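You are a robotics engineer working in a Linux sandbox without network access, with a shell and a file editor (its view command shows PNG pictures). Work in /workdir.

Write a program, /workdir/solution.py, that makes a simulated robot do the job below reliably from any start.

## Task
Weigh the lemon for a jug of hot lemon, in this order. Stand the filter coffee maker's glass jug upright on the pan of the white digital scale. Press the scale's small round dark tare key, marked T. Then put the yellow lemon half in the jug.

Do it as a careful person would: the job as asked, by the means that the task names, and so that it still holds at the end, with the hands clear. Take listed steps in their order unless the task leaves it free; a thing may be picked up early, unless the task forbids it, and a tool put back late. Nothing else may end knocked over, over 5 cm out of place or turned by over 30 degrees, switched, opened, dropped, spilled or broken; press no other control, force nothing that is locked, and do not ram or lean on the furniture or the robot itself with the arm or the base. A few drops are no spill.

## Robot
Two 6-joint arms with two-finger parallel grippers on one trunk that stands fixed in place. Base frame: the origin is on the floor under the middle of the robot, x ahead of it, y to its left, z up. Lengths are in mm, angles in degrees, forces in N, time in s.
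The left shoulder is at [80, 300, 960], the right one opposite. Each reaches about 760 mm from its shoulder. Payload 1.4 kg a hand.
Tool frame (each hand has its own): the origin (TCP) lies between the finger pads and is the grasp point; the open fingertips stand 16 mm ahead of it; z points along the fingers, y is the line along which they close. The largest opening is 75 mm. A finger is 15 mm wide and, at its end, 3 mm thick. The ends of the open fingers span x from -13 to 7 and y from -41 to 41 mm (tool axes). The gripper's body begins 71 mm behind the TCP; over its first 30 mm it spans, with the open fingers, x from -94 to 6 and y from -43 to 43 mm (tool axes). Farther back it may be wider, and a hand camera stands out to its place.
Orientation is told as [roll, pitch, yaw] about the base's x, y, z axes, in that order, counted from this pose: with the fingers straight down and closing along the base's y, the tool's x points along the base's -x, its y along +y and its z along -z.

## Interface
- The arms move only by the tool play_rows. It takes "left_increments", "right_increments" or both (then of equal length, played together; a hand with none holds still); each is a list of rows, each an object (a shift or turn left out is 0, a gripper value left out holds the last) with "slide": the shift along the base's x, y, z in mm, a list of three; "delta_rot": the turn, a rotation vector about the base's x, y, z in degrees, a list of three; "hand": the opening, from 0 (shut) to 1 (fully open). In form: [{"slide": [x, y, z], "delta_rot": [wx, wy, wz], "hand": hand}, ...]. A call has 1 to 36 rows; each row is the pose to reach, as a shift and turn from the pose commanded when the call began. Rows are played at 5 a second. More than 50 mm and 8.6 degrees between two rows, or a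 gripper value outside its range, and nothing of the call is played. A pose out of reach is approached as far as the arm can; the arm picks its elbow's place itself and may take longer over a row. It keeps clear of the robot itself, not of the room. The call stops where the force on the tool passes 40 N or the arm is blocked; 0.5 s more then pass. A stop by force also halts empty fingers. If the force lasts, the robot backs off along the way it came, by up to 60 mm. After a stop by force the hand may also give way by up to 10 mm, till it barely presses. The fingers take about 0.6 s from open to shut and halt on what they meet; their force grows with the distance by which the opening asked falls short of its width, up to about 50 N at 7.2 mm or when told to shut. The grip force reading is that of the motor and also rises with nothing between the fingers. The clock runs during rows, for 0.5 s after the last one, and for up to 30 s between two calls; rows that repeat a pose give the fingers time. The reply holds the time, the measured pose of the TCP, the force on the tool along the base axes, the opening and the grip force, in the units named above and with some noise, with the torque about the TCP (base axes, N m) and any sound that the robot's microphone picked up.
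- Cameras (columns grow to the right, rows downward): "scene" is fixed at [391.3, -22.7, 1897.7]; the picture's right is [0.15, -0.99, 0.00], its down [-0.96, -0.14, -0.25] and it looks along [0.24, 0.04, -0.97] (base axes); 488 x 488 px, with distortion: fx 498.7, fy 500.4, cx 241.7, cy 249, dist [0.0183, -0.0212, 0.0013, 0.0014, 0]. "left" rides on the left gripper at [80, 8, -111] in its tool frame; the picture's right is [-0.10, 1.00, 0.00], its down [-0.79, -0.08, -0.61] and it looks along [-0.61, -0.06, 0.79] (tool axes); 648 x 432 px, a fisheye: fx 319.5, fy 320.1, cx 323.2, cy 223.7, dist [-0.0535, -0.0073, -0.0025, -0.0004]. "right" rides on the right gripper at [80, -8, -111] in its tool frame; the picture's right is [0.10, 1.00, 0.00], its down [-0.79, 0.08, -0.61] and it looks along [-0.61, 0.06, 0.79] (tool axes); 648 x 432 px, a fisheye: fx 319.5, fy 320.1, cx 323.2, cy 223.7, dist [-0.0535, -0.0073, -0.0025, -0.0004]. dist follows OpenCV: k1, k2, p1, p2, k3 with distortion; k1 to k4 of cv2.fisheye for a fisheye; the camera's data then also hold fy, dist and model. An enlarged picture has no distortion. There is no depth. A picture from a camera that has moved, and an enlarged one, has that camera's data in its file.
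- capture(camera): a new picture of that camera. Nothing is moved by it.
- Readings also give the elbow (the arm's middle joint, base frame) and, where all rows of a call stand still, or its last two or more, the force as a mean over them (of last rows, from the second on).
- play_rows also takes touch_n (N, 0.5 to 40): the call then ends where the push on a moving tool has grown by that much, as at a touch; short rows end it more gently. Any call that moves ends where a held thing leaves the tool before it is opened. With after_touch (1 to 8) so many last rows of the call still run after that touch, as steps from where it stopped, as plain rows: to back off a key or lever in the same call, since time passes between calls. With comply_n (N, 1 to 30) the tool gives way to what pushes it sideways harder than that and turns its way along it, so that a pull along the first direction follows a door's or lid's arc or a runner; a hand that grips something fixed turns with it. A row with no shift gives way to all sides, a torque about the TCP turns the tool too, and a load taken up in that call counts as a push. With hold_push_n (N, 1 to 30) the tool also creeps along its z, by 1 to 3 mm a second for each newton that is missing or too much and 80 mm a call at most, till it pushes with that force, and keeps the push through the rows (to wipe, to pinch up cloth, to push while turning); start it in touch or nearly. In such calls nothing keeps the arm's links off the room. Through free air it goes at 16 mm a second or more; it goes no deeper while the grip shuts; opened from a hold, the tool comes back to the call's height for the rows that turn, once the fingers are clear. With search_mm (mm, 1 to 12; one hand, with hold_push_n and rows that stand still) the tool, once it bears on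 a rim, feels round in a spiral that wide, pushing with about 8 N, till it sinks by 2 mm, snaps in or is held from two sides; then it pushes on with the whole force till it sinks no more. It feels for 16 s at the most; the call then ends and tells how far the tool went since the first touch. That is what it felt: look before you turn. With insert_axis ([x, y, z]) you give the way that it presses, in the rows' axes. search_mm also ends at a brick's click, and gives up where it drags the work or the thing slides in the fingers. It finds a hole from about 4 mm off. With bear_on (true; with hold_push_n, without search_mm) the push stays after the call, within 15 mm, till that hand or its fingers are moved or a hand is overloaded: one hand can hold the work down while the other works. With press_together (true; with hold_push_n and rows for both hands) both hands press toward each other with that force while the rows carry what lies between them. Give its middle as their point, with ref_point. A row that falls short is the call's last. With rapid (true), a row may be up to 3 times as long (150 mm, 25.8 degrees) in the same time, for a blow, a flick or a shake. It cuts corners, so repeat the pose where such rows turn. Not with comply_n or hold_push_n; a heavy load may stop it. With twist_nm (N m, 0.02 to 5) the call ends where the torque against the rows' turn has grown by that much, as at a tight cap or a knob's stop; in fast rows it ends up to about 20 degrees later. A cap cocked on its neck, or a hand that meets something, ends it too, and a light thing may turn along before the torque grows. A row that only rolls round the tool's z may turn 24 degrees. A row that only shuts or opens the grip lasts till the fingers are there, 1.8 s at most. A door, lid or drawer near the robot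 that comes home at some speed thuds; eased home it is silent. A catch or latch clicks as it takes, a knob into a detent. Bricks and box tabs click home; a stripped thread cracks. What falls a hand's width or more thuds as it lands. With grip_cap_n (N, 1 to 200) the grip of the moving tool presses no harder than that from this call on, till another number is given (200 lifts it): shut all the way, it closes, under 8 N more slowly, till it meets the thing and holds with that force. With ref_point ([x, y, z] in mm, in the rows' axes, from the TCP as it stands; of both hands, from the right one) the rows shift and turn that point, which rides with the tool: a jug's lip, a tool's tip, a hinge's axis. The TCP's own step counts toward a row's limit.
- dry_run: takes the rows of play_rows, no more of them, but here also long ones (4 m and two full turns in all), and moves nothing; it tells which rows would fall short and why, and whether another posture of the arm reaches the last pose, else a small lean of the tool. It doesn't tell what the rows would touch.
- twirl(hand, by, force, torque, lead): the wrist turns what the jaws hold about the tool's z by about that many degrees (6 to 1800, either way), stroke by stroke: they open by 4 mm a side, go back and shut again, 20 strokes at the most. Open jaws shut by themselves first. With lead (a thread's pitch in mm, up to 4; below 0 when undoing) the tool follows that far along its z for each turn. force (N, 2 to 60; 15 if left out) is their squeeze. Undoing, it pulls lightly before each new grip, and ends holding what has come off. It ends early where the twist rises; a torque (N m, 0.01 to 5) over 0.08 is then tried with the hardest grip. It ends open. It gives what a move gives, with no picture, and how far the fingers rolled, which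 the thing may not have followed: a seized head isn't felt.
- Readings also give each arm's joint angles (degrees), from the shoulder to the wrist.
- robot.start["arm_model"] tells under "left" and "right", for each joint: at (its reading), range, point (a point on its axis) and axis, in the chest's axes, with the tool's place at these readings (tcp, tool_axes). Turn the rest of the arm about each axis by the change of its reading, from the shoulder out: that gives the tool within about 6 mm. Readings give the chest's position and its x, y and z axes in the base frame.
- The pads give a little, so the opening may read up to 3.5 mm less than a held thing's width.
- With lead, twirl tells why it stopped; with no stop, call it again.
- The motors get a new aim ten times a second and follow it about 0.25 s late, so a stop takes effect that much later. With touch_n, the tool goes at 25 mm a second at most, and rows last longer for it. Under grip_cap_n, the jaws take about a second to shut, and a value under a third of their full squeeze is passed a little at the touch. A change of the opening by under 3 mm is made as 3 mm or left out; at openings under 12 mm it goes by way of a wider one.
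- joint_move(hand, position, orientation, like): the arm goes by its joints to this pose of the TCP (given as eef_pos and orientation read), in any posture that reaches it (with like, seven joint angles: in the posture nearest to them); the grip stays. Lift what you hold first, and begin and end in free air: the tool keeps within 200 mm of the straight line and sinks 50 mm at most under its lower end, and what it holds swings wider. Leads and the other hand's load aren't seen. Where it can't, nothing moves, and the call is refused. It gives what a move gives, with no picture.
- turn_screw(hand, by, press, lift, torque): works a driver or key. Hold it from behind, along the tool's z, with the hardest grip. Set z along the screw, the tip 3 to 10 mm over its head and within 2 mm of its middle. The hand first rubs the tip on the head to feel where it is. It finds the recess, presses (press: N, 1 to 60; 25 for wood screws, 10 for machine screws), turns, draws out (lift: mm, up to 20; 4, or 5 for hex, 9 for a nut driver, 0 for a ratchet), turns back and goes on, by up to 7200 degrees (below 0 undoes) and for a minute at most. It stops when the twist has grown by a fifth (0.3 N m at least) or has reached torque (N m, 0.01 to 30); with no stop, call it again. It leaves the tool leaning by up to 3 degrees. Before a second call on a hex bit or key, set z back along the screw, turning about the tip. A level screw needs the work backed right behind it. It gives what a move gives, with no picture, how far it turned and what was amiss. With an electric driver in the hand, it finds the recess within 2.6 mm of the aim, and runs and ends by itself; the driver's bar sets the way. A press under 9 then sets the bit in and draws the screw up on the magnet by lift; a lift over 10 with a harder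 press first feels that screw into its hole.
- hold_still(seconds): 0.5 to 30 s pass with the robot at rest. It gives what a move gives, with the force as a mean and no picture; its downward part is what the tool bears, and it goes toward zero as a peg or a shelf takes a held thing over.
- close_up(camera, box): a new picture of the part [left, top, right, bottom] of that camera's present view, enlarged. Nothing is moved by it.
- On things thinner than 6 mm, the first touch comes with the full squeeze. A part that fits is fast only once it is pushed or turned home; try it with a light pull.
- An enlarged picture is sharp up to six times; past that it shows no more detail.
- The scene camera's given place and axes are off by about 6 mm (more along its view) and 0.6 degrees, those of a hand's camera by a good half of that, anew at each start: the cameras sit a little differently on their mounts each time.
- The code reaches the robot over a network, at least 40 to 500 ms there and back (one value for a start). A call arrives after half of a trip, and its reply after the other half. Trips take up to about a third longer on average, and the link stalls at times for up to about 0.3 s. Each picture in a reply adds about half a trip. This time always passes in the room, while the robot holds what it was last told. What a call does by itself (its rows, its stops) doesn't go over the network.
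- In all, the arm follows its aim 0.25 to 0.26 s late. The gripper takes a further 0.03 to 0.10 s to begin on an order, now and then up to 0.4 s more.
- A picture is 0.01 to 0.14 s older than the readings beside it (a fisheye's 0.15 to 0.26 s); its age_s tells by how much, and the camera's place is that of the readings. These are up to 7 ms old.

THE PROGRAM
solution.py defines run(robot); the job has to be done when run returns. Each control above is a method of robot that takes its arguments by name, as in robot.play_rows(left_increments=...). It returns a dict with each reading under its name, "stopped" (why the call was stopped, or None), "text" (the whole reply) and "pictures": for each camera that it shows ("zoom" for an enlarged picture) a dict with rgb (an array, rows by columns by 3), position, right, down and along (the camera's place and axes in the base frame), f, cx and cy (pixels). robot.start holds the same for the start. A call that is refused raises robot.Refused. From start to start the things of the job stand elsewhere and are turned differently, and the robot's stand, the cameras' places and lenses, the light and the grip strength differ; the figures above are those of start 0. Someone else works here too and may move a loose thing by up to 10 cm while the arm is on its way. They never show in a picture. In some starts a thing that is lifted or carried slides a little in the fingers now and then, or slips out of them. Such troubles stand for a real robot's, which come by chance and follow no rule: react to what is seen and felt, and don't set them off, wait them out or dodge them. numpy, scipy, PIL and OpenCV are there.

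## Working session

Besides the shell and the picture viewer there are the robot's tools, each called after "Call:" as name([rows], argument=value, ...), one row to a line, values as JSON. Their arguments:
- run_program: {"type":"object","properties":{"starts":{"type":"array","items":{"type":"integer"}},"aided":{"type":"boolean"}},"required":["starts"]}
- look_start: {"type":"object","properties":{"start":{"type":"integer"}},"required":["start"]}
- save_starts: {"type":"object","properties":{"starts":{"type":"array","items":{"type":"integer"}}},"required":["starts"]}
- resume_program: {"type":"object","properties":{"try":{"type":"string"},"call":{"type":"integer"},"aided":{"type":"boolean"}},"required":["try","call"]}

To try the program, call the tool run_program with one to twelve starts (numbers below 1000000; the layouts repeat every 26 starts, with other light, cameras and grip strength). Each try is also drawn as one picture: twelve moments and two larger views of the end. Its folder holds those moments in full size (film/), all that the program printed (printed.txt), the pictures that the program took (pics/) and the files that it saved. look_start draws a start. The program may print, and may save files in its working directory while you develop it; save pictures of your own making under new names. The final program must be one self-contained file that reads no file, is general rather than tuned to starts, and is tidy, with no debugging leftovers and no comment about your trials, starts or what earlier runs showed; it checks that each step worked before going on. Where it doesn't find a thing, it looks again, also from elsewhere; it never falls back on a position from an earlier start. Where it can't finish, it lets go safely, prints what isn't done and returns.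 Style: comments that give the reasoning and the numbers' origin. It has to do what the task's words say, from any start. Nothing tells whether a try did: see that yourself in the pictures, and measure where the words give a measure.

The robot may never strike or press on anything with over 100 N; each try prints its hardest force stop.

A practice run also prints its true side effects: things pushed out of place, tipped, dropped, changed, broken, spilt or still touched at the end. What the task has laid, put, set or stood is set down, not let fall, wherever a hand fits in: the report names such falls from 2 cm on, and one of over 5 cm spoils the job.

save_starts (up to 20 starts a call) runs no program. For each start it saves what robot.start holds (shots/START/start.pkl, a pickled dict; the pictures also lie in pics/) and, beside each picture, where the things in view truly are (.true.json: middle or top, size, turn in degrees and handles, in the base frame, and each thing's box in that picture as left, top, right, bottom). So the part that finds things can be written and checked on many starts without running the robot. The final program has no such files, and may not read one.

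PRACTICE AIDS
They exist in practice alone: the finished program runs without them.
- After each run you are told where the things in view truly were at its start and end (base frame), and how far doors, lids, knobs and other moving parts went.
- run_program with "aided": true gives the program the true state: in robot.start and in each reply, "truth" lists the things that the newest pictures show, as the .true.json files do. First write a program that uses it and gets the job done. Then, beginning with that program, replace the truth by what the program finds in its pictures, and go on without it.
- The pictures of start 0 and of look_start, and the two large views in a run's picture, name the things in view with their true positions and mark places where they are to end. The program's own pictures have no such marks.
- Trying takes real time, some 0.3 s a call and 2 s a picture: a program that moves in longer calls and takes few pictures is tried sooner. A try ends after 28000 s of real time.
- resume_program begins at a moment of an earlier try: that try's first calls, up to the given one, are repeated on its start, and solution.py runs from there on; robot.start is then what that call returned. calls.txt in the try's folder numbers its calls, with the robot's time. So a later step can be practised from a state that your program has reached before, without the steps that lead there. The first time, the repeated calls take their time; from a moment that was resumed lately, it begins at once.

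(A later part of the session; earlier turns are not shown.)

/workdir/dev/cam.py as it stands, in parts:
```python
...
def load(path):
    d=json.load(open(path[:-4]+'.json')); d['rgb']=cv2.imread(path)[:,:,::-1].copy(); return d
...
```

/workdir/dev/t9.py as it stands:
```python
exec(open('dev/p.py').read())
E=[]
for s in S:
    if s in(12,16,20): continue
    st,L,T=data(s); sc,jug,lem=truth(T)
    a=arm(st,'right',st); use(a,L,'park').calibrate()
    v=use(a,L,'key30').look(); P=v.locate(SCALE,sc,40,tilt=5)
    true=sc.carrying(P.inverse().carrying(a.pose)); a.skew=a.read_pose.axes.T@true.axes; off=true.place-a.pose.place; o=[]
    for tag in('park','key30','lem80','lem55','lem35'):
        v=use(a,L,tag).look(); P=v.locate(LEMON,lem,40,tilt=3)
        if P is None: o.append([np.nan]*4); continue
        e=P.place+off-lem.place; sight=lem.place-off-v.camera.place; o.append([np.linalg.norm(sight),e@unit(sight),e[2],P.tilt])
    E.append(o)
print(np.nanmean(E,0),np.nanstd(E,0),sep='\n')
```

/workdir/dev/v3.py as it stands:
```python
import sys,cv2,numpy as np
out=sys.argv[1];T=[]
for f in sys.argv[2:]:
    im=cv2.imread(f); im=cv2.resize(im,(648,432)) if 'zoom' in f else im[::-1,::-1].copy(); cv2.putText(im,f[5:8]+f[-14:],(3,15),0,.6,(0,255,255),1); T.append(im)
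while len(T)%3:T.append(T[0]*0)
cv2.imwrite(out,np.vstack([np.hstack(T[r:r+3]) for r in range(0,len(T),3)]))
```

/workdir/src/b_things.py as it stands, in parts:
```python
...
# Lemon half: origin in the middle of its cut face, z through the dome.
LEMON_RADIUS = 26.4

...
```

View /workdir/start0/pics/000_scene.png

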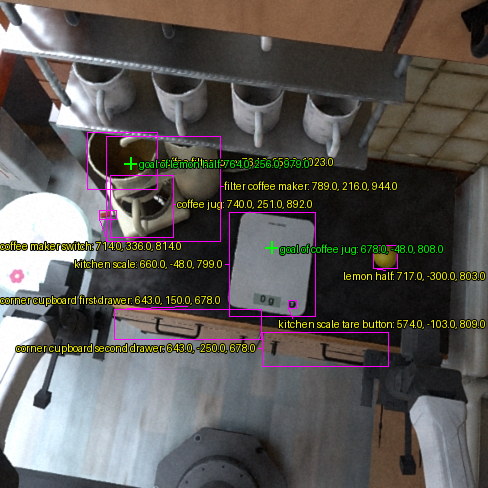

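```bash
cd /workdir; sed -i 's/^LEMON_RADIUS = 26.4/LEMON_RADIUS = 25.9/' src/b_things.py; python dev/t9.py; for r in 004 005 006; do echo == $r; sed -n '/^def run/,$p' runs/${r}_start0/solution.py; cut -c1-200 runs/${r}_start0/printed.txt | head -40; done
```

```text
[[448.3   2.   -0.6   1. ]
 [252.4   3.   -1.8   0.8]
 [220.2  -0.6   1.2   0.7]
 [172.8  -0.3   1.6   0.7]
 [165.9   0.3   0.7   0.6]]
[[59.5  4.5  3.3  0.4]
 [75.4  2.8  1.   0.5]
 [ 4.3  1.   1.4  0.3]
 [ 3.9  0.6  1.3  0.4]
 [ 4.6  0.4  1.3  0.4]]
== 004
def run(robot):
    cmd={h:(np.array(robot.start[h+'_eef_pos']),rpy2R(robot.start[h+'_orientation'])) for h in ('left','right')}
    def go(h,p,R,g=None):
        p0,Rc=cmd[h]; d=np.array(p)-p0; w=np.degrees(Rot.from_matrix(R@Rc.T).as_rotvec())
        n=int(max(np.linalg.norm(d)/25,np.linalg.norm(w)/6))+1
        rows=[dict(slide=list(d*min(i,n)/n),delta_rot=list(w*min(i,n)/n)) for i in range(1,n+3)]
        if g is not None:
            for r in rows: r['hand']=g
        r=robot.play_rows(**{h+'_increments':rows}); cmd[h]=(np.array(p,float),R)
        print('GO',h,p,list(r['pictures'])); print(r['text']); return r
    r=robot.close_up(camera='scene',box=[80,120,230,270]); print(r['text'], r.keys())
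    print({k:v for k,v in r['pictures']['zoom'].items() if k!='rgb'}, r['pictures']['zoom']['rgb'].shape)
    robot.close_up(camera='scene',box=[210,200,340,330])
    robot.close_up(camera='scene',box=[345,215,425,295])
    go('left',[540,215,960],tool(12,30)); r=robot.capture(camera='left'); print(r['text'])
    go('left',[560,215,930],tool(12,60)); robot.capture(camera='left')
    robot.close_up(camera='left',box=[180,150,468,432])
    go('left',[600,100,1000],tool(45,30)); robot.capture(camera='left')
    go('left',[640,120,940],tool(50,45)); robot.capture(camera='left')
    robot.close_up(camera='left',box=[180,150,468,432])
    go('right',[600,-100,930],tool(0,0)); robot.capture(camera='right')
    go('right',[600,-100,1000],tool(80,30)); robot.capture(camera='right')
    robot.capture(camera='scene')
3.26 times; it has an f, cx and cy of its own dict_keys(['stopped', 'text', '3.26 times; it has an f, cx and cy of its own', 'truth', 'pictures'])
{'position': array([ 391.3,  -22.7, 1897.7]), 'right': array([ 0.1458, -0.9893,  0.    ]), 'down': array([-0.9591, -0.1414, -0.2453]), 'along': array([ 0.2427,  0.0358, -0.9695]), 'f': 1623.5, 'cx': 5
GO left [540, 215, 960] []
clock: 4.1
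left_eef_pos: [537.5, 216.2, 962.9]
left_orientation: [-0.3, -29.9, 11.8]
left_wrist_force: [-5.7, 2.0, -1.8]
left_mean force: [-6.97, 2.11, -2.06]
left_wrist_torque: [0.02, 0.01, -0.04]
left_grip_width: 74.9
left_grip_force: 0.1
left_joint angles: [12.0, 31.1, 0.0, 70.7, 50.3, 101.4, 20.9]
left_elbow: [213.1, 267.0, 1185.9]
right_eef_pos: [397.7, -299.6, 885.4]
right_orientation: [-0.4, -0.3, 0.6]
right_wrist_force: [-0.3, -0.2, -0.3]
right_mean force: [-0.33, 0.02, 0.12]
right_wrist_torque: [0.0, -0.01, 0.0]
right_grip_width: 74.9
right_grip_force: 0.1
right_joint angles: [0.3, 26.6, 0.0, 93.3, 59.8, 90.4, -0.3]
right_elbow: [198.0, -299.0, 1196.0]
left joints allow a turn about the tool's z of: [140.0, -90.0]
chest position: [-0.0, -0.0, 960.1]
chest axes: [[1.0, 0.0, 0.0], [0.0, 1.0, 0.0], [0.0, 0.0, 1.0]]
taken
GO left [560, 215, 930] []
clock: 6.8
left_eef_pos: [561.1, 215.2, 923.5]
left_orientation: [-0.2, -59.1, 12.5]
left_wrist_force: [4.5, -0.7, 0.1]
left_mean force: [6.16, -1.48, -1.01]
left_wrist_torque: [-0.03, 0.02, -0.04]
left_grip_width: 74.9
left_grip_force: 0.1
left_joint angles: [16.0, 21.1, 0.0, 110.6, -7.4, 113.9, 15.6]
left_elbow: [170.0, 267.8, 1206.0]
right_eef_pos: [397.7, -299.6, 885.4]
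right_orientation: [-0.4, -0.3, 0.6]
right_wrist_force: [-0.5, 0.4, 0.7]
== 005
def run(robot):
    x=X(robot); T=x.truth; L='left'
    H=np.array(T['coffee jug']['handles'][0]); yaw=T['coffee jug']['yaw']+180; ax=H+103*hd(yaw); ax[2]=828
    R=tool(yaw,75)
    x.go(L,ax-200*hd(yaw)+100*UP,R); x.snap(L)
    x.go(L,ax-150*hd(yaw)+90*UP,R); x.snap(L)
    x.go(L,ax-90*hd(yaw)+85*UP,R,v=10); x.go(L,ax-90*hd(yaw)+85*UP,R,v=10); x.snap(L)
    x.grip(L,0); x.snap(L)
    x.go(L,ax-90*hd(yaw)+97*UP,R,v=5); x.snap(L)
    x.go(L,ax-90*hd(yaw)+97*UP,R,v=5); x.snap(L)
    x.go(L,ax-90*hd(yaw)-140*hd(yaw+10)+97*UP,R,v=12); x.snap(L)
    pan=np.array(T['kitchen scale pan']['top']); y2=-35
    x.go(L,pan-90*hd(y2)+110*UP,tool(y2,75),v=20); x.snap(L); x.snap('scene',[180,170,350,340])
    x.go(L,pan-90*hd(y2)+65*UP,tool(y2,75),v=3,touch_n=6); x.snap(L)
    x.grip(L,1); x.snap(L)
    x.go(L,pan-190*hd(y2)+100*UP,tool(y2,70),v=15); x.snap(L); x.snap(L,[200,60,450,310])
    x.go(L,[430,250,950],tool(-35,50)); x.snap(L); x.snap('scene',[200,170,350,320])
    Rr='right'
    x.go(Rr,[540,-230,930],tool(40,60)); x.snap(Rr); x.snap(Rr,[200,60,450,310])
    x.go(Rr,[600,-240,900],tool(60,60)); x.snap(Rr); x.snap(Rr,[200,60,450,310])
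GO left [568.1 214.8 928. ] 3.5 p [569.6, 215.7, 933.8] o [-2.0, -75.5, 13.9] F [-3.7, 1.5, 2.4] None T [-0.03, 0.01, 0.01] g 74.9 0.1 STOP None
  SNAP left None ([740.0, 251.0, 892.0], -168.0, 0, [[663.0, 235.0, 903.0]])
GO left [617.  225.2 918. ] 5.6 p [613.8, 224.4, 916.6] o [0.5, -75.1, 11.8] F [-4.5, 0.5, 0.3] None T [-0.06, -0.07, 0.09] g 74.9 0.1 STOP None
  SNAP left None ([740.0, 251.0, 892.0], -168.0, 0, [[663.0, 235.0, 903.0]])
GO left [675.7 237.7 913. ] 8.5 p [676.0, 236.5, 914.5] o [0.0, -75.2, 12.3] F [-5.0, 0.1, 1.1] None T [-0.01, -0.06, 0.06] g 74.9 0.1 STOP None
GO left [675.7 237.7 913. ] 9.7 p [676.0, 237.5, 911.5] o [0.6, -74.7, 11.1] F [-6.2, 1.6, 2.8] None T [0.0, 0.04, 0.01] g 74.9 0.0 STOP None
  SNAP left None ([740.0, 251.0, 892.0], -168.0, 0, [[663.0, 235.0, 903.0]])
GRIP 12.0 p [676.8, 238.1, 911.5] o [0.7, -74.7, 10.8] F [-2.6, 0.1, 0.7] [-2.56, 0.15, 0.71] T [-0.01, 0.02, 0.04] g 12.8 50.2 STOP None
  SNAP left None ([740.0, 252.0, 892.0], -169.0, 0, [[663.0, 236.0, 903.0]])
GO left [675.7 237.7 925. ] 14.1 p [677.0, 237.7, 913.2] o [0.6, -74.5, 10.9] F [1.0, -0.4, -2.6] None T [-0.01, -0.25, -0.05] g 12.8 49.9 STOP None
  SNAP left None ([740.0, 252.0, 892.0], -169.0, 0, [[663.0, 236.0, 903.0]])
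GO left [675.7 237.7 925. ] 16.3 p [673.6, 237.0, 916.1] o [1.9, -73.6, 9.8] F [1.8, -0.1, -2.5] None T [0.0, -0.17, -0.08] g 12.8 50.0 STOP None
  SNAP left None ([737.0, 252.0, 894.0], -168.0, 1, [[660.0, 237.0, 906.0]])
GO left [545.9 185.3 925. ] 20.1 p [539.0, 188.8, 910.4] o [9.0, -71.3, 3.4] F [6.7, -2.3, -5.7] None T [0.0, 0.21, -0.09] g 13.4 50.0 STOP None
  SNAP left None ([606.0, 208.0, 879.0], -168.0, 4, [[529.0, 191.0, 892.0]])
GO left [604.3   3.6 918. ] 23.6 p [600.8, 9.4, 914.5] o [-15.1, -73.0, -18.9] F [-6.5, 2.9, -1.7] None T [0.04, 0.06, 0.08] g 13.4 49.7 STOP None
  SNAP left None ([657.0, -20.0, 883.0], 147.0, 7, [[592.0, 24.0, 894.0]])
  SNAP scene [180, 170, 350, 340] ([657.0, -20.0, 883.0], 147.0, 7, [[592.0, 24.0, 894.0]])
GO left [604.3   3.6 873. ] 26.2 p [601.2, 9.1, 907.9] o [-13.9, -72.8, -20.1] F [0.3, -0.8, 0.1] None T [0.06, -0.05, 0.1] g 13.4 50.8 STOP stopped in row 4 (left hand): the force on the tool changed
     # stopped in row 4 (left hand): the force on the tool changed by as much as was asked; the commanded pose now lies on the row's line, as far along as the tool got
  SNAP left None ([658.0, -20.0, 877.0], 147.0, 6, [[593.0, 24.0, 889.0]])
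GRIP 28.5 p [601.0, 8.8, 907.9] o [-13.9, -72.8, -20.2] F [-0.2, 0.1, -0.1] [0.24, 0.11, -0.3] T [-0.04, 0.02, -0.01] g 74.9 0.0 STOP None
  SNAP left None ([656.0, -24.0, 872.0], 143.0, 0, [[593.0, 23.0, 883.0]])
GO left [522.4  61.  908. ] 31.4 p [522.5, 60.1, 903.4] o [-0.8, -69.3, -34.1] F [4.3, -2.5, -2.4] None T [-0.02, 0.08, 0.01] g 74.9 0.0 STOP None
  SNAP left None ([656.0, -24.0, 872.0], 143.0, 0, [[593.0, 23.0, 883.0]])
  SNAP left [200, 60, 450, 310] ([656.0, -24.0, 872.0], 143.0, 0, [[593.0, 23.0, 883.0]])
GO left [430. 250. 950.] 35.2 p [427.2, 250.6, 949.8] o [-0.4, -50.2, -34.5] F [1.4, -1.1, -2.1] None T [0.0, -0.01, 0.06] g 74.9 0.0 STOP None
  SNAP left None ([656.0, -24.0, 872.0], 143.0, 0, [[593.0, 23.0, 883.0]])
  SNAP scene [200, 170, 350, 320] ([656.0, -24.0, 872.0], 143.0, 0, [[593.0, 23.0, 883.0]])
GO right [ 540. -230.  930.] 39.6 p [541.2, -228.8, 934.8] o [-0.5, -60.1, 40.4] F [0.3, 0.3, 1.7] None T [-0.04, 0.09, -0.04] g 74.9 0.0 STOP None
  SNAP right None ([656.0, -24.0, 872.0], 143.0, 0, [[593.0, 23.0, 883.0]])
  SNAP right [200, 60, 450, 310] ([656.0, -24.0, 872.0], 143.0, 0, [[593.0, 23.0, 883.0]])
GO right [ 600. -240.  900.] 42.4 p [597.7, -239.6, 898.1] o [-0.1, -59.7, 59.5] F [-6.5, 0.8, -1.7] None T [-0.07, -0.01, -0.04] g 74.9 0.0 STOP None
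  SNAP right None ([656.0, -24.0, 872.0], 143.0, 0, [[593.0, 23.0, 883.0]])
  SNAP right [200, 60, 450, 310] ([656.0, -24.0, 872.0], 143.0, 0, [[593.0, 23.0, 883.0]])
== 006
def run(robot):
    x=X(robot); H='right'
    x.last=robot.hold_still(seconds=.5)
    key=np.array([574,-103,811.]); yaw=25; R=tool(yaw,35)
    tip=R@np.array([2,0,16.])
    x.go(H,[520,-250,920],tool(25,40),g=0); x.snap(H)
    x.go(H,key-tip+60*UP,R); x.snap(H)
    x.go(H,key-tip+20*UP,R);x.go(H,key-tip+20*UP,R); x.snap(H); x.snap(H,[220,100,420,300])
    x.go(H,key-tip-25*UP,R,v=3,touch_n=10); x.snap(H,[220,100,420,300])
    x.go(H,key-tip+60*UP,R); x.snap(H); x.snap('scene',[200,170,350,320])
    lem=np.array([717,-300,790.]); R=tool(0,45); tip=R@np.array([2,0,16.])
    x.go(H,lem-tip+100*UP-40*hd(0),R,g=1); x.snap(H)
    x.go(H,lem-tip+40*UP,R); x.go(H,lem-tip+40*UP,R); x.snap(H)
    x.go(H,lem-tip-20*UP,R,v=3,touch_n=5); x.snap(H)
    x.grip(H,0,grip_cap_n=10); x.snap(H)
    x.go(H,lem-tip+50*UP,R,v=10); x.snap(H)
    x.go(H,[640,-250,1000],tool(10,50)); x.snap(H)
    m=np.array([675.6,-38.7,936]); R=tool(23,53); tip=R@np.array([2,0,16.])
    x.go(H,m-tip+40*UP,R); x.go(H,m-tip+40*UP,R); x.snap(H); x.snap('scene',[200,170,350,320])
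    x.go(H,m-tip-20*UP,R,v=3,touch_n=4); x.snap(H); x.snap('scene',[200,170,350,320])
    x.grip(H,.85); x.snap(H)
    x.go(H,m-tip+70*UP-30*hd(23),R,v=10); x.snap(H)
    x.go(H,[450,-280,980],tool(10,40)); x.snap('scene',[200,170,350,320])
GO right [ 520. -250.  920.] 47.2 p [522.9, -253.1, 913.9] o [0.7, -40.3, 25.2] F [2.0, -0.9, -0.1] None T [0.07, -0.09, 0.03] g 0.0 39.1 STOP None
  SNAP right None ([656.0, -24.0, 872.0], 143.0, 0, [[593.0, 23.0, 883.0]])
GO right [ 567.2 -106.2  885.3] 50.1 p [565.0, -105.6, 892.2] o [0.0, -35.5, 25.4] F [-5.6, -2.8, -1.4] None T [0.06, 0.01, 0.07] g 0.0 38.1 STOP None
  SNAP right None ([656.0, -24.0, 872.0], 143.0, 0, [[593.0, 23.0, 883.0]])
GO right [ 567.2 -106.2  845.3] 52.0 p [568.8, -104.9, 848.7] o [-0.2, -34.9, 24.7] F [-2.8, -0.8, 1.8] None T [-0.05, 0.09, 0.04] g 0.0 38.4 STOP None
GO right [ 567.2 -106.2  845.3] 53.2 p [566.9, -106.0, 844.6] o [-0.1, -34.8, 24.7] F [-0.9, 0.2, 1.9] None T [0.0, 0.09, 0.04] g 0.0 38.7 STOP None
  SNAP right None ([656.0, -24.0, 872.0], 143.0, 0, [[593.0, 23.0, 883.0]])
  SNAP right [220, 100, 420, 300] ([656.0, -24.0, 872.0], 143.0, 0, [[593.0, 23.0, 883.0]])
GO right [ 567.2 -106.2  800.3] 58.2 p [575.4, -103.0, 821.2] o [-0.3, -37.2, 24.9] F [-1.8, 0.0, 6.5] None T [-0.09, 0.07, -0.05] g 0.0 37.9 STOP None
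     # heard: click
  SNAP right [220, 100, 420, 300] ([656.0, -24.0, 872.0], 143.0, 0, [[593.0, 23.0, 883.0]])
GO right [ 567.2 -106.2  885.3] 60.2 p [555.0, -110.8, 846.4] o [0.3, -31.5, 25.0] F [1.2, 0.6, -2.4] None T [-0.01, -0.08, -0.05] g 0.0 38.9 STOP None
  SNAP right None ([656.0, -24.0, 872.0], 143.0, 0, [[593.0, 23.0, 883.0]])
  SNAP scene [200, 170, 350, 320] ([656.0, -24.0, 872.0], 143.0, 0, [[593.0, 23.0, 883.0]])
GO right [ 667.1 -300.   902.7] 64.2 p [670.3, -297.5, 920.6] o [-0.1, -46.7, 1.0] F [-7.7, 0.7, 0.0] None T [0.01, -0.05, 0.05] g 74.6 0.1 STOP None
  SNAP right None ([656.0, -24.0, 872.0], 143.0, 0, [[593.0, 23.0, 883.0]])
GO right [ 707.1 -300.   842.7] 66.5 p [706.3, -298.6, 840.7] o [0.4, -44.6, -0.2] F [-8.2, 0.3, 0.1] None T [0.0, -0.01, 0.04] g 74.6 0.0 STOP None
GO right [ 707.1 -300.   842.7] 67.7 p [709.0, -299.3, 841.9] o [0.1, -45.1, -0.2] F [0.9, -0.7, 1.0] None T [0.03, 0.02, 0.0] g 74.6 0.2 STOP None
  SNAP right None ([656.0, -24.0, 872.0], 143.0, 0, [[593.0, 23.0, 883.0]])
GO right [ 707.1 -300.   782.7] 69.4 p [708.2, -298.7, 840.1] o [0.2, -44.9, -0.2] F [-1.8, 0.2, -1.0] None T [0.02, 0.02, -0.01] g 74.6 0.1 STOP stopped in row 2 (right hand): the force on the tool c
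     # stopped in row 2 (right hand): the force on the tool changed by as much as was asked; the commanded pose now lies on the row's line, as far along as the tool got
  SNAP right None ([656.0, -24.0, 872.0], 143.0, 0, [[593.0, 23.0, 883.0]])
GRIP 75.7 p [709.2, -298.7, 841.2] o [0.2, -45.2, -0.2] F [-1.1, -0.2, 0.0] [-1.88, 0.15, -0.37] T [0.01, -0.03, -0.04] g 0.0 0.1 STOP None
  SNAP right None ([656.0, -24.0, 872.0], 143.0, 0, [[593.0, 23.0, 883.0]])
GO right [ 707.1 -300.   852.7] 77.6 p [705.3, -299.4, 840.1] o [0.2, -44.1, -0.2] F [4.7, 0.5, -2.3] None T [0.0, -0.08, -0.02] g 0.0 0.0 STOP None
  SNAP right None ([656.0, -24.0, 872.0], 143.0, 0, [[593.0, 23.0, 883.0]])
GO right [ 640. -250. 1000.] 80.7 p [642.6, -256.0, 1004.9] o [0.2, -49.9, 9.1] F [0.4, -0.3, -2.2] None T [-0.01, -0.04, -0.04] g 0.0 0.1 STOP None
  SNAP right None ([656.0, -24.0, 872.0], 143.0, 0, [[593.0, 23.0, 883.0]])
GO right [664.9 -43.2 987.2] 84.0 p [664.9, -40.1, 1005.2] o [-0.7, -55.0, 24.5] F [1.0, 0.1, 1.4] None T [0.02, -0.03, 0.06] g 0.0 0.1 STOP None
GO right [664.9 -43.2 987.2] 85.2 p [663.7, -42.0, 978.8] o [0.1, -52.0, 23.1] F [1.6, -0.4, 1.1] None T [0.0, -0.02, 0.04] g 0.0 0.1 STOP None
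  SNAP right None ([656.0, -24.0, 872.0], 143.0, 0, [[593.0, 23.0, 883.0]])
  SNAP scene [200, 170, 350, 320] ([656.0, -24.0, 872.0], 143.0, 0, [[593.0, 23.0, 883.0]])
GO right [664.9 -43.2 927.2] 87.4 p [664.0, -42.2, 978.8] o [0.1, -52.0, 23.1] F [2.1, 1.2, 0.9] None T [-0.03, 0.04, 0.01] g 0.0 0.1 STOP stopped in row 2 (right hand): the force on the tool changed 
     # stopped in row 2 (right hand): the force on the tool changed by as much as was asked; the commanded pose now lies on the row's line, as far along as the tool got
  SNAP right None ([656.0, -24.0, 872.0], 143.0, 0, [[593.0, 23.0, 883.0]])
  SNAP scene [200, 170, 350, 320] ([656.0, -24.0, 872.0], 143.0, 0, [[593.0, 23.0, 883.0]])
GRIP 90.2 p [663.7, -42.1, 973.9] o [0.1, -51.6, 22.9] F [2.5, 1.2, 0.3] [2.07, 0.79, -0.14] T [-0.02, -0.02, 0.03] g 63.4 0.1 STOP None
  SNAP right None ([656.0, -24.0, 872.0], 143.0, 0, [[593.0, 23.0, 883.0]])
GO right [ 637.3  -54.9 1017.2] 92.9 p [640.2, -52.9, 1014.5] o [0.1, -52.8, 22.9] F [14.1, 6.1, 2.9] None T [-0.01, -0.02, 0.01] g 63.4 0.1 STOP None
  SNAP right None ([656.0, -24.0, 872.0], 143.0, 0, [[593.0, 23.0, 883.0]])
```

```bash
cd /workdir; python - <<'E'
import json,glob
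rows=[]
for s in range(26):
    T={t['name']:t for t in json.load(open(glob.glob(f'shots/{s}/pics/*scene.true.json')[0]))} if False else None
    f=glob.glob(f'shots/{s}/**/*scene*.true.json',recursive=True)[0]
    d=json.load(open(f)); d=d if isinstance(d,list) else list(d.values())[0]
    T={t['name']:t for t in d}
    print(s,'jug',T['coffee jug']['handles'][0],T['coffee jug']['yaw'],'scale',T['kitchen scale']['centre'],T['kitchen scale']['yaw'],'lemon',T.get('lemon half',{}).get('centre'))
print(T.keys())
E
```

```text
Traceback (most recent call last):
  File "<stdin>", line 7, in <module>
TypeError: 'float' object is not iterable
```

```bash
cd /workdir; python - <<'E'
import json,glob
for s in range(26):
    T={}
    for f in glob.glob(f'shots/{s}/**/*.true.json',recursive=True):
        d=json.load(open(f))
        if s==0 and not T: print(type(d), list(d.keys()) if isinstance(d,dict) else '')
        L=d if isinstance(d,list) else [v for v in d.values() if isinstance(v,list)][0]
        T.update({t['name']:t for t in L})
    print(s,'jug',T['coffee jug']['handles'][0],T['coffee jug']['yaw'],'scale',T['kitchen scale']['centre'],T['kitchen scale']['yaw'],'lemon',T.get('lemon half',{}).get('centre'))
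for k,v in T.items(): print(k,{a:b for a,b in v.items() if a not in('name','box')})
E
```

```text
<class 'dict'> ['time_s', 'things']
0 jug [663.0, 235.0, 903.0] -168.0 scale [660.0, -48.0, 799.0] -90.0 lemon [717.0, -300.0, 803.0]
1 jug [663.0, 235.0, 903.0] -168.0 scale [588.0, -100.0, 799.0] -90.0 lemon [563.0, -288.0, 803.0]
2 jug [663.0, 235.0, 903.0] -168.0 scale [660.0, -147.0, 799.0] -90.0 lemon [644.0, -383.0, 803.0]
3 jug [613.0, 235.0, 903.0] -168.0 scale [610.0, -190.0, 799.0] -90.0 lemon [710.0, -395.0, 803.0]
4 jug [663.0, 235.0, 903.0] -168.0 scale [660.0, -61.0, 799.0] -90.0 lemon [692.0, -211.0, 803.0]
5 jug [663.0, 185.0, 903.0] -168.0 scale [660.0, -208.0, 799.0] -90.0 lemon [669.0, -362.0, 803.0]
6 jug [713.0, 235.0, 903.0] -168.0 scale [680.0, -100.0, 799.0] -90.0 lemon [603.0, -258.0, 803.0]
7 jug [663.0, 185.0, 903.0] -168.0 scale [627.0, -150.0, 799.0] -90.0 lemon [654.0, -458.0, 803.0]
8 jug [613.0, 235.0, 903.0] -168.0 scale [660.0, -100.0, 799.0] -90.0 lemon [548.0, -249.0, 803.0]
9 jug [663.0, 235.0, 903.0] -168.0 scale [660.0, -169.0, 799.0] -90.0 lemon [672.0, -377.0, 803.0]
10 jug [663.0, 235.0, 903.0] -168.0 scale [660.0, -156.0, 799.0] -90.0 lemon [694.0, -329.0, 803.0]
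11 jug [663.0, 235.0, 903.0] -168.0 scale [599.0, -100.0, 799.0] -90.0 lemon [626.0, -358.0, 803.0]
12 jug [613.0, 235.0, 903.0] -168.0 scale [610.0, -42.0, 799.0] -90.0 lemon [711.0, -194.0, 803.0]
13 jug [663.0, 235.0, 903.0] -168.0 scale [660.0, -129.0, 799.0] -90.0 lemon [643.0, -416.0, 803.0]
14 jug [663.0, 235.0, 903.0] -168.0 scale [660.0, -176.0, 799.0] -90.0 lemon [680.0, -377.0, 803.0]
15 jug [713.0, 235.0, 903.0] -168.0 scale [676.0, -100.0, 799.0] -90.0 lemon [648.0, -387.0, 803.0]
16 jug [663.0, 235.0, 903.0] -168.0 scale [660.0, -252.0, 799.0] -90.0 lemon [548.0, -414.0, 803.0]
17 jug [663.0, 185.0, 903.0] -168.0 scale [660.0, -235.0, 799.0] -90.0 lemon [661.0, -430.0, 803.0]
18 jug [663.0, 185.0, 903.0] -168.0 scale [660.0, -312.0, 799.0] -90.0 lemon [700.0, -477.0, 803.0]
19 jug [663.0, 235.0, 903.0] -168.0 scale [596.0, -100.0, 799.0] -90.0 lemon [721.0, -284.0, 803.0]
20 jug [663.0, 185.0, 903.0] -168.0 scale [660.0, -302.0, 799.0] -90.0 lemon [560.0, -447.0, 803.0]
21 jug [663.0, 235.0, 903.0] -168.0 scale [614.0, -100.0, 799.0] -90.0 lemon [550.0, -253.0, 803.0]
22 jug [713.0, 235.0, 903.0] -168.0 scale [710.0, -173.0, 799.0] -90.0 lemon [707.0, -328.0, 803.0]
23 jug [613.0, 235.0, 903.0] -168.0 scale [610.0, -51.0, 799.0] -90.0 lemon [703.0, -306.0, 803.0]
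24 jug [663.0, 235.0, 903.0] -168.0 scale [617.0, -100.0, 799.0] -90.0 lemon [551.0, -233.0, 803.0]
25 jug [713.0, 185.0, 903.0] -168.0 scale [710.0, -241.0, 799.0] -90.0 lemon [700.0, -385.0, 803.0]
coffee jug {'centre': [790.0, 201.0, 892.0], 'size': [177.0, 122.0, 128.0], 'yaw': -168.0, 'tilt': 0, 'foot_top_z': [828.0, 956.0], 'handles': [[713.0, 185.0, 903.0]]}
kitchen scale pan {'top': [728.0, -241.0, 808.0], 'size': [146.0, 140.0], 'yaw': -90.0}
kitchen scale tare button {'centre': [624.0, -296.0, 809.0], 'handles': [[624.0, -296.0, 811.0]], 'moves': 'slides', 'axis': [0.0, 0.0, -1.0], 'now': -0.0, 'shut_open': [0.0, 2.0]}
lemon half {'centre': [700.0, -385.0, 803.0], 'size': [53.0, 53.0, 26.0], 'yaw': -12.0, 'tilt': 0, 'foot_top_z': [790.0, 816.0]}
kitchen scale {'centre': [710.0, -241.0, 799.0], 'size': [170.0, 220.0, 18.0], 'yaw': -90.0, 'tilt': 0, 'foot_top_z': [790.0, 808.0]}
corner cupboard second drawer {'centre': [693.0, -300.0, 678.0], 'handles': [[529.0, -300.0, 694.0]], 'moves': 'slides', 'axis': [-1.0, 0.0, 0.0], 'now': 0.0, 'shut_open': [0.0, 266.0]}
coffee maker switch {'centre': [764.0, 286.0, 814.0], 'handles': [[757.0, 298.0, 820.0]], 'moves': 'turns', 'axis': [-0.85, -0.53, 0.0], 'pivot': [768.0, 279.0, 810.0], 'now': 0.0, 'shut_open': [0.0, 50.0]}
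corner cupboard first drawer {'centre': [693.0, 100.0, 678.0], 'handles': [[529.0, 100.0, 694.0]], 'moves': 'slides', 'axis': [-1.0, 0.0, 0.0], 'now': 0.0, 'shut_open': [0.0, 266.0]}
coffee filter cone {'centre': [814.0, 206.0, 1023.0], 'size': [126.0, 120.0, 93.0], 'yaw': -148.0, 'tilt': 0, 'foot_top_z': [976.0, 1069.0]}
```

```bash
cd /workdir; python dev/v3.py dev/a.png $(ls runs/005_start0/pics/*left.png | head -12); ls runs/005_start0/pics/*.png runs/006_start0/pics/*.png | tr '\n' ' '
```

```text
runs/005_start0/pics/000_left.png runs/005_start0/pics/000_right.png runs/005_start0/pics/000_scene.png runs/005_start0/pics/002_left.png runs/005_start0/pics/005_left.png runs/005_start0/pics/008_left.png runs/005_start0/pics/011_left.png runs/005_start0/pics/013_left.png runs/005_start0/pics/015_left.png runs/005_start0/pics/018_left.png runs/005_start0/pics/020_left.png runs/005_start0/pics/021_zoom.png runs/005_start0/pics/024_left.png runs/005_start0/pics/026_left.png runs/005_start0/pics/029_left.png runs/005_start0/pics/030_zoom.png runs/005_start0/pics/032_left.png runs/005_start0/pics/033_zoom.png runs/005_start0/pics/036_right.png runs/005_start0/pics/037_zoom.png runs/005_start0/pics/039_right.png runs/005_start0/pics/040_zoom.png runs/006_start0/pics/041_zoom.png runs/006_start0/pics/045_right.png runs/006_start0/pics/048_right.png runs/006_start0/pics/051_right.png runs/006_start0/pics/052_zoom.png runs/006_start0/pics/055_zoom.png runs/006_start0/pics/057_right.png runs/006_start0/pics/058_zoom.png runs/006_start0/pics/061_right.png runs/006_start0/pics/064_right.png runs/006_start0/pics/067_right.png runs/006_start0/pics/070_right.png runs/006_start0/pics/072_right.png runs/006_start0/pics/075_right.png runs/006_start0/pics/078_right.png runs/006_start0/pics/079_zoom.png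 runs/006_start0/pics/082_right.png runs/006_start0/pics/083_zoom.png runs/006_start0/pics/085_right.png runs/006_start0/pics/088_right.png runs/006_start0/pics/090_zoom.png 
```

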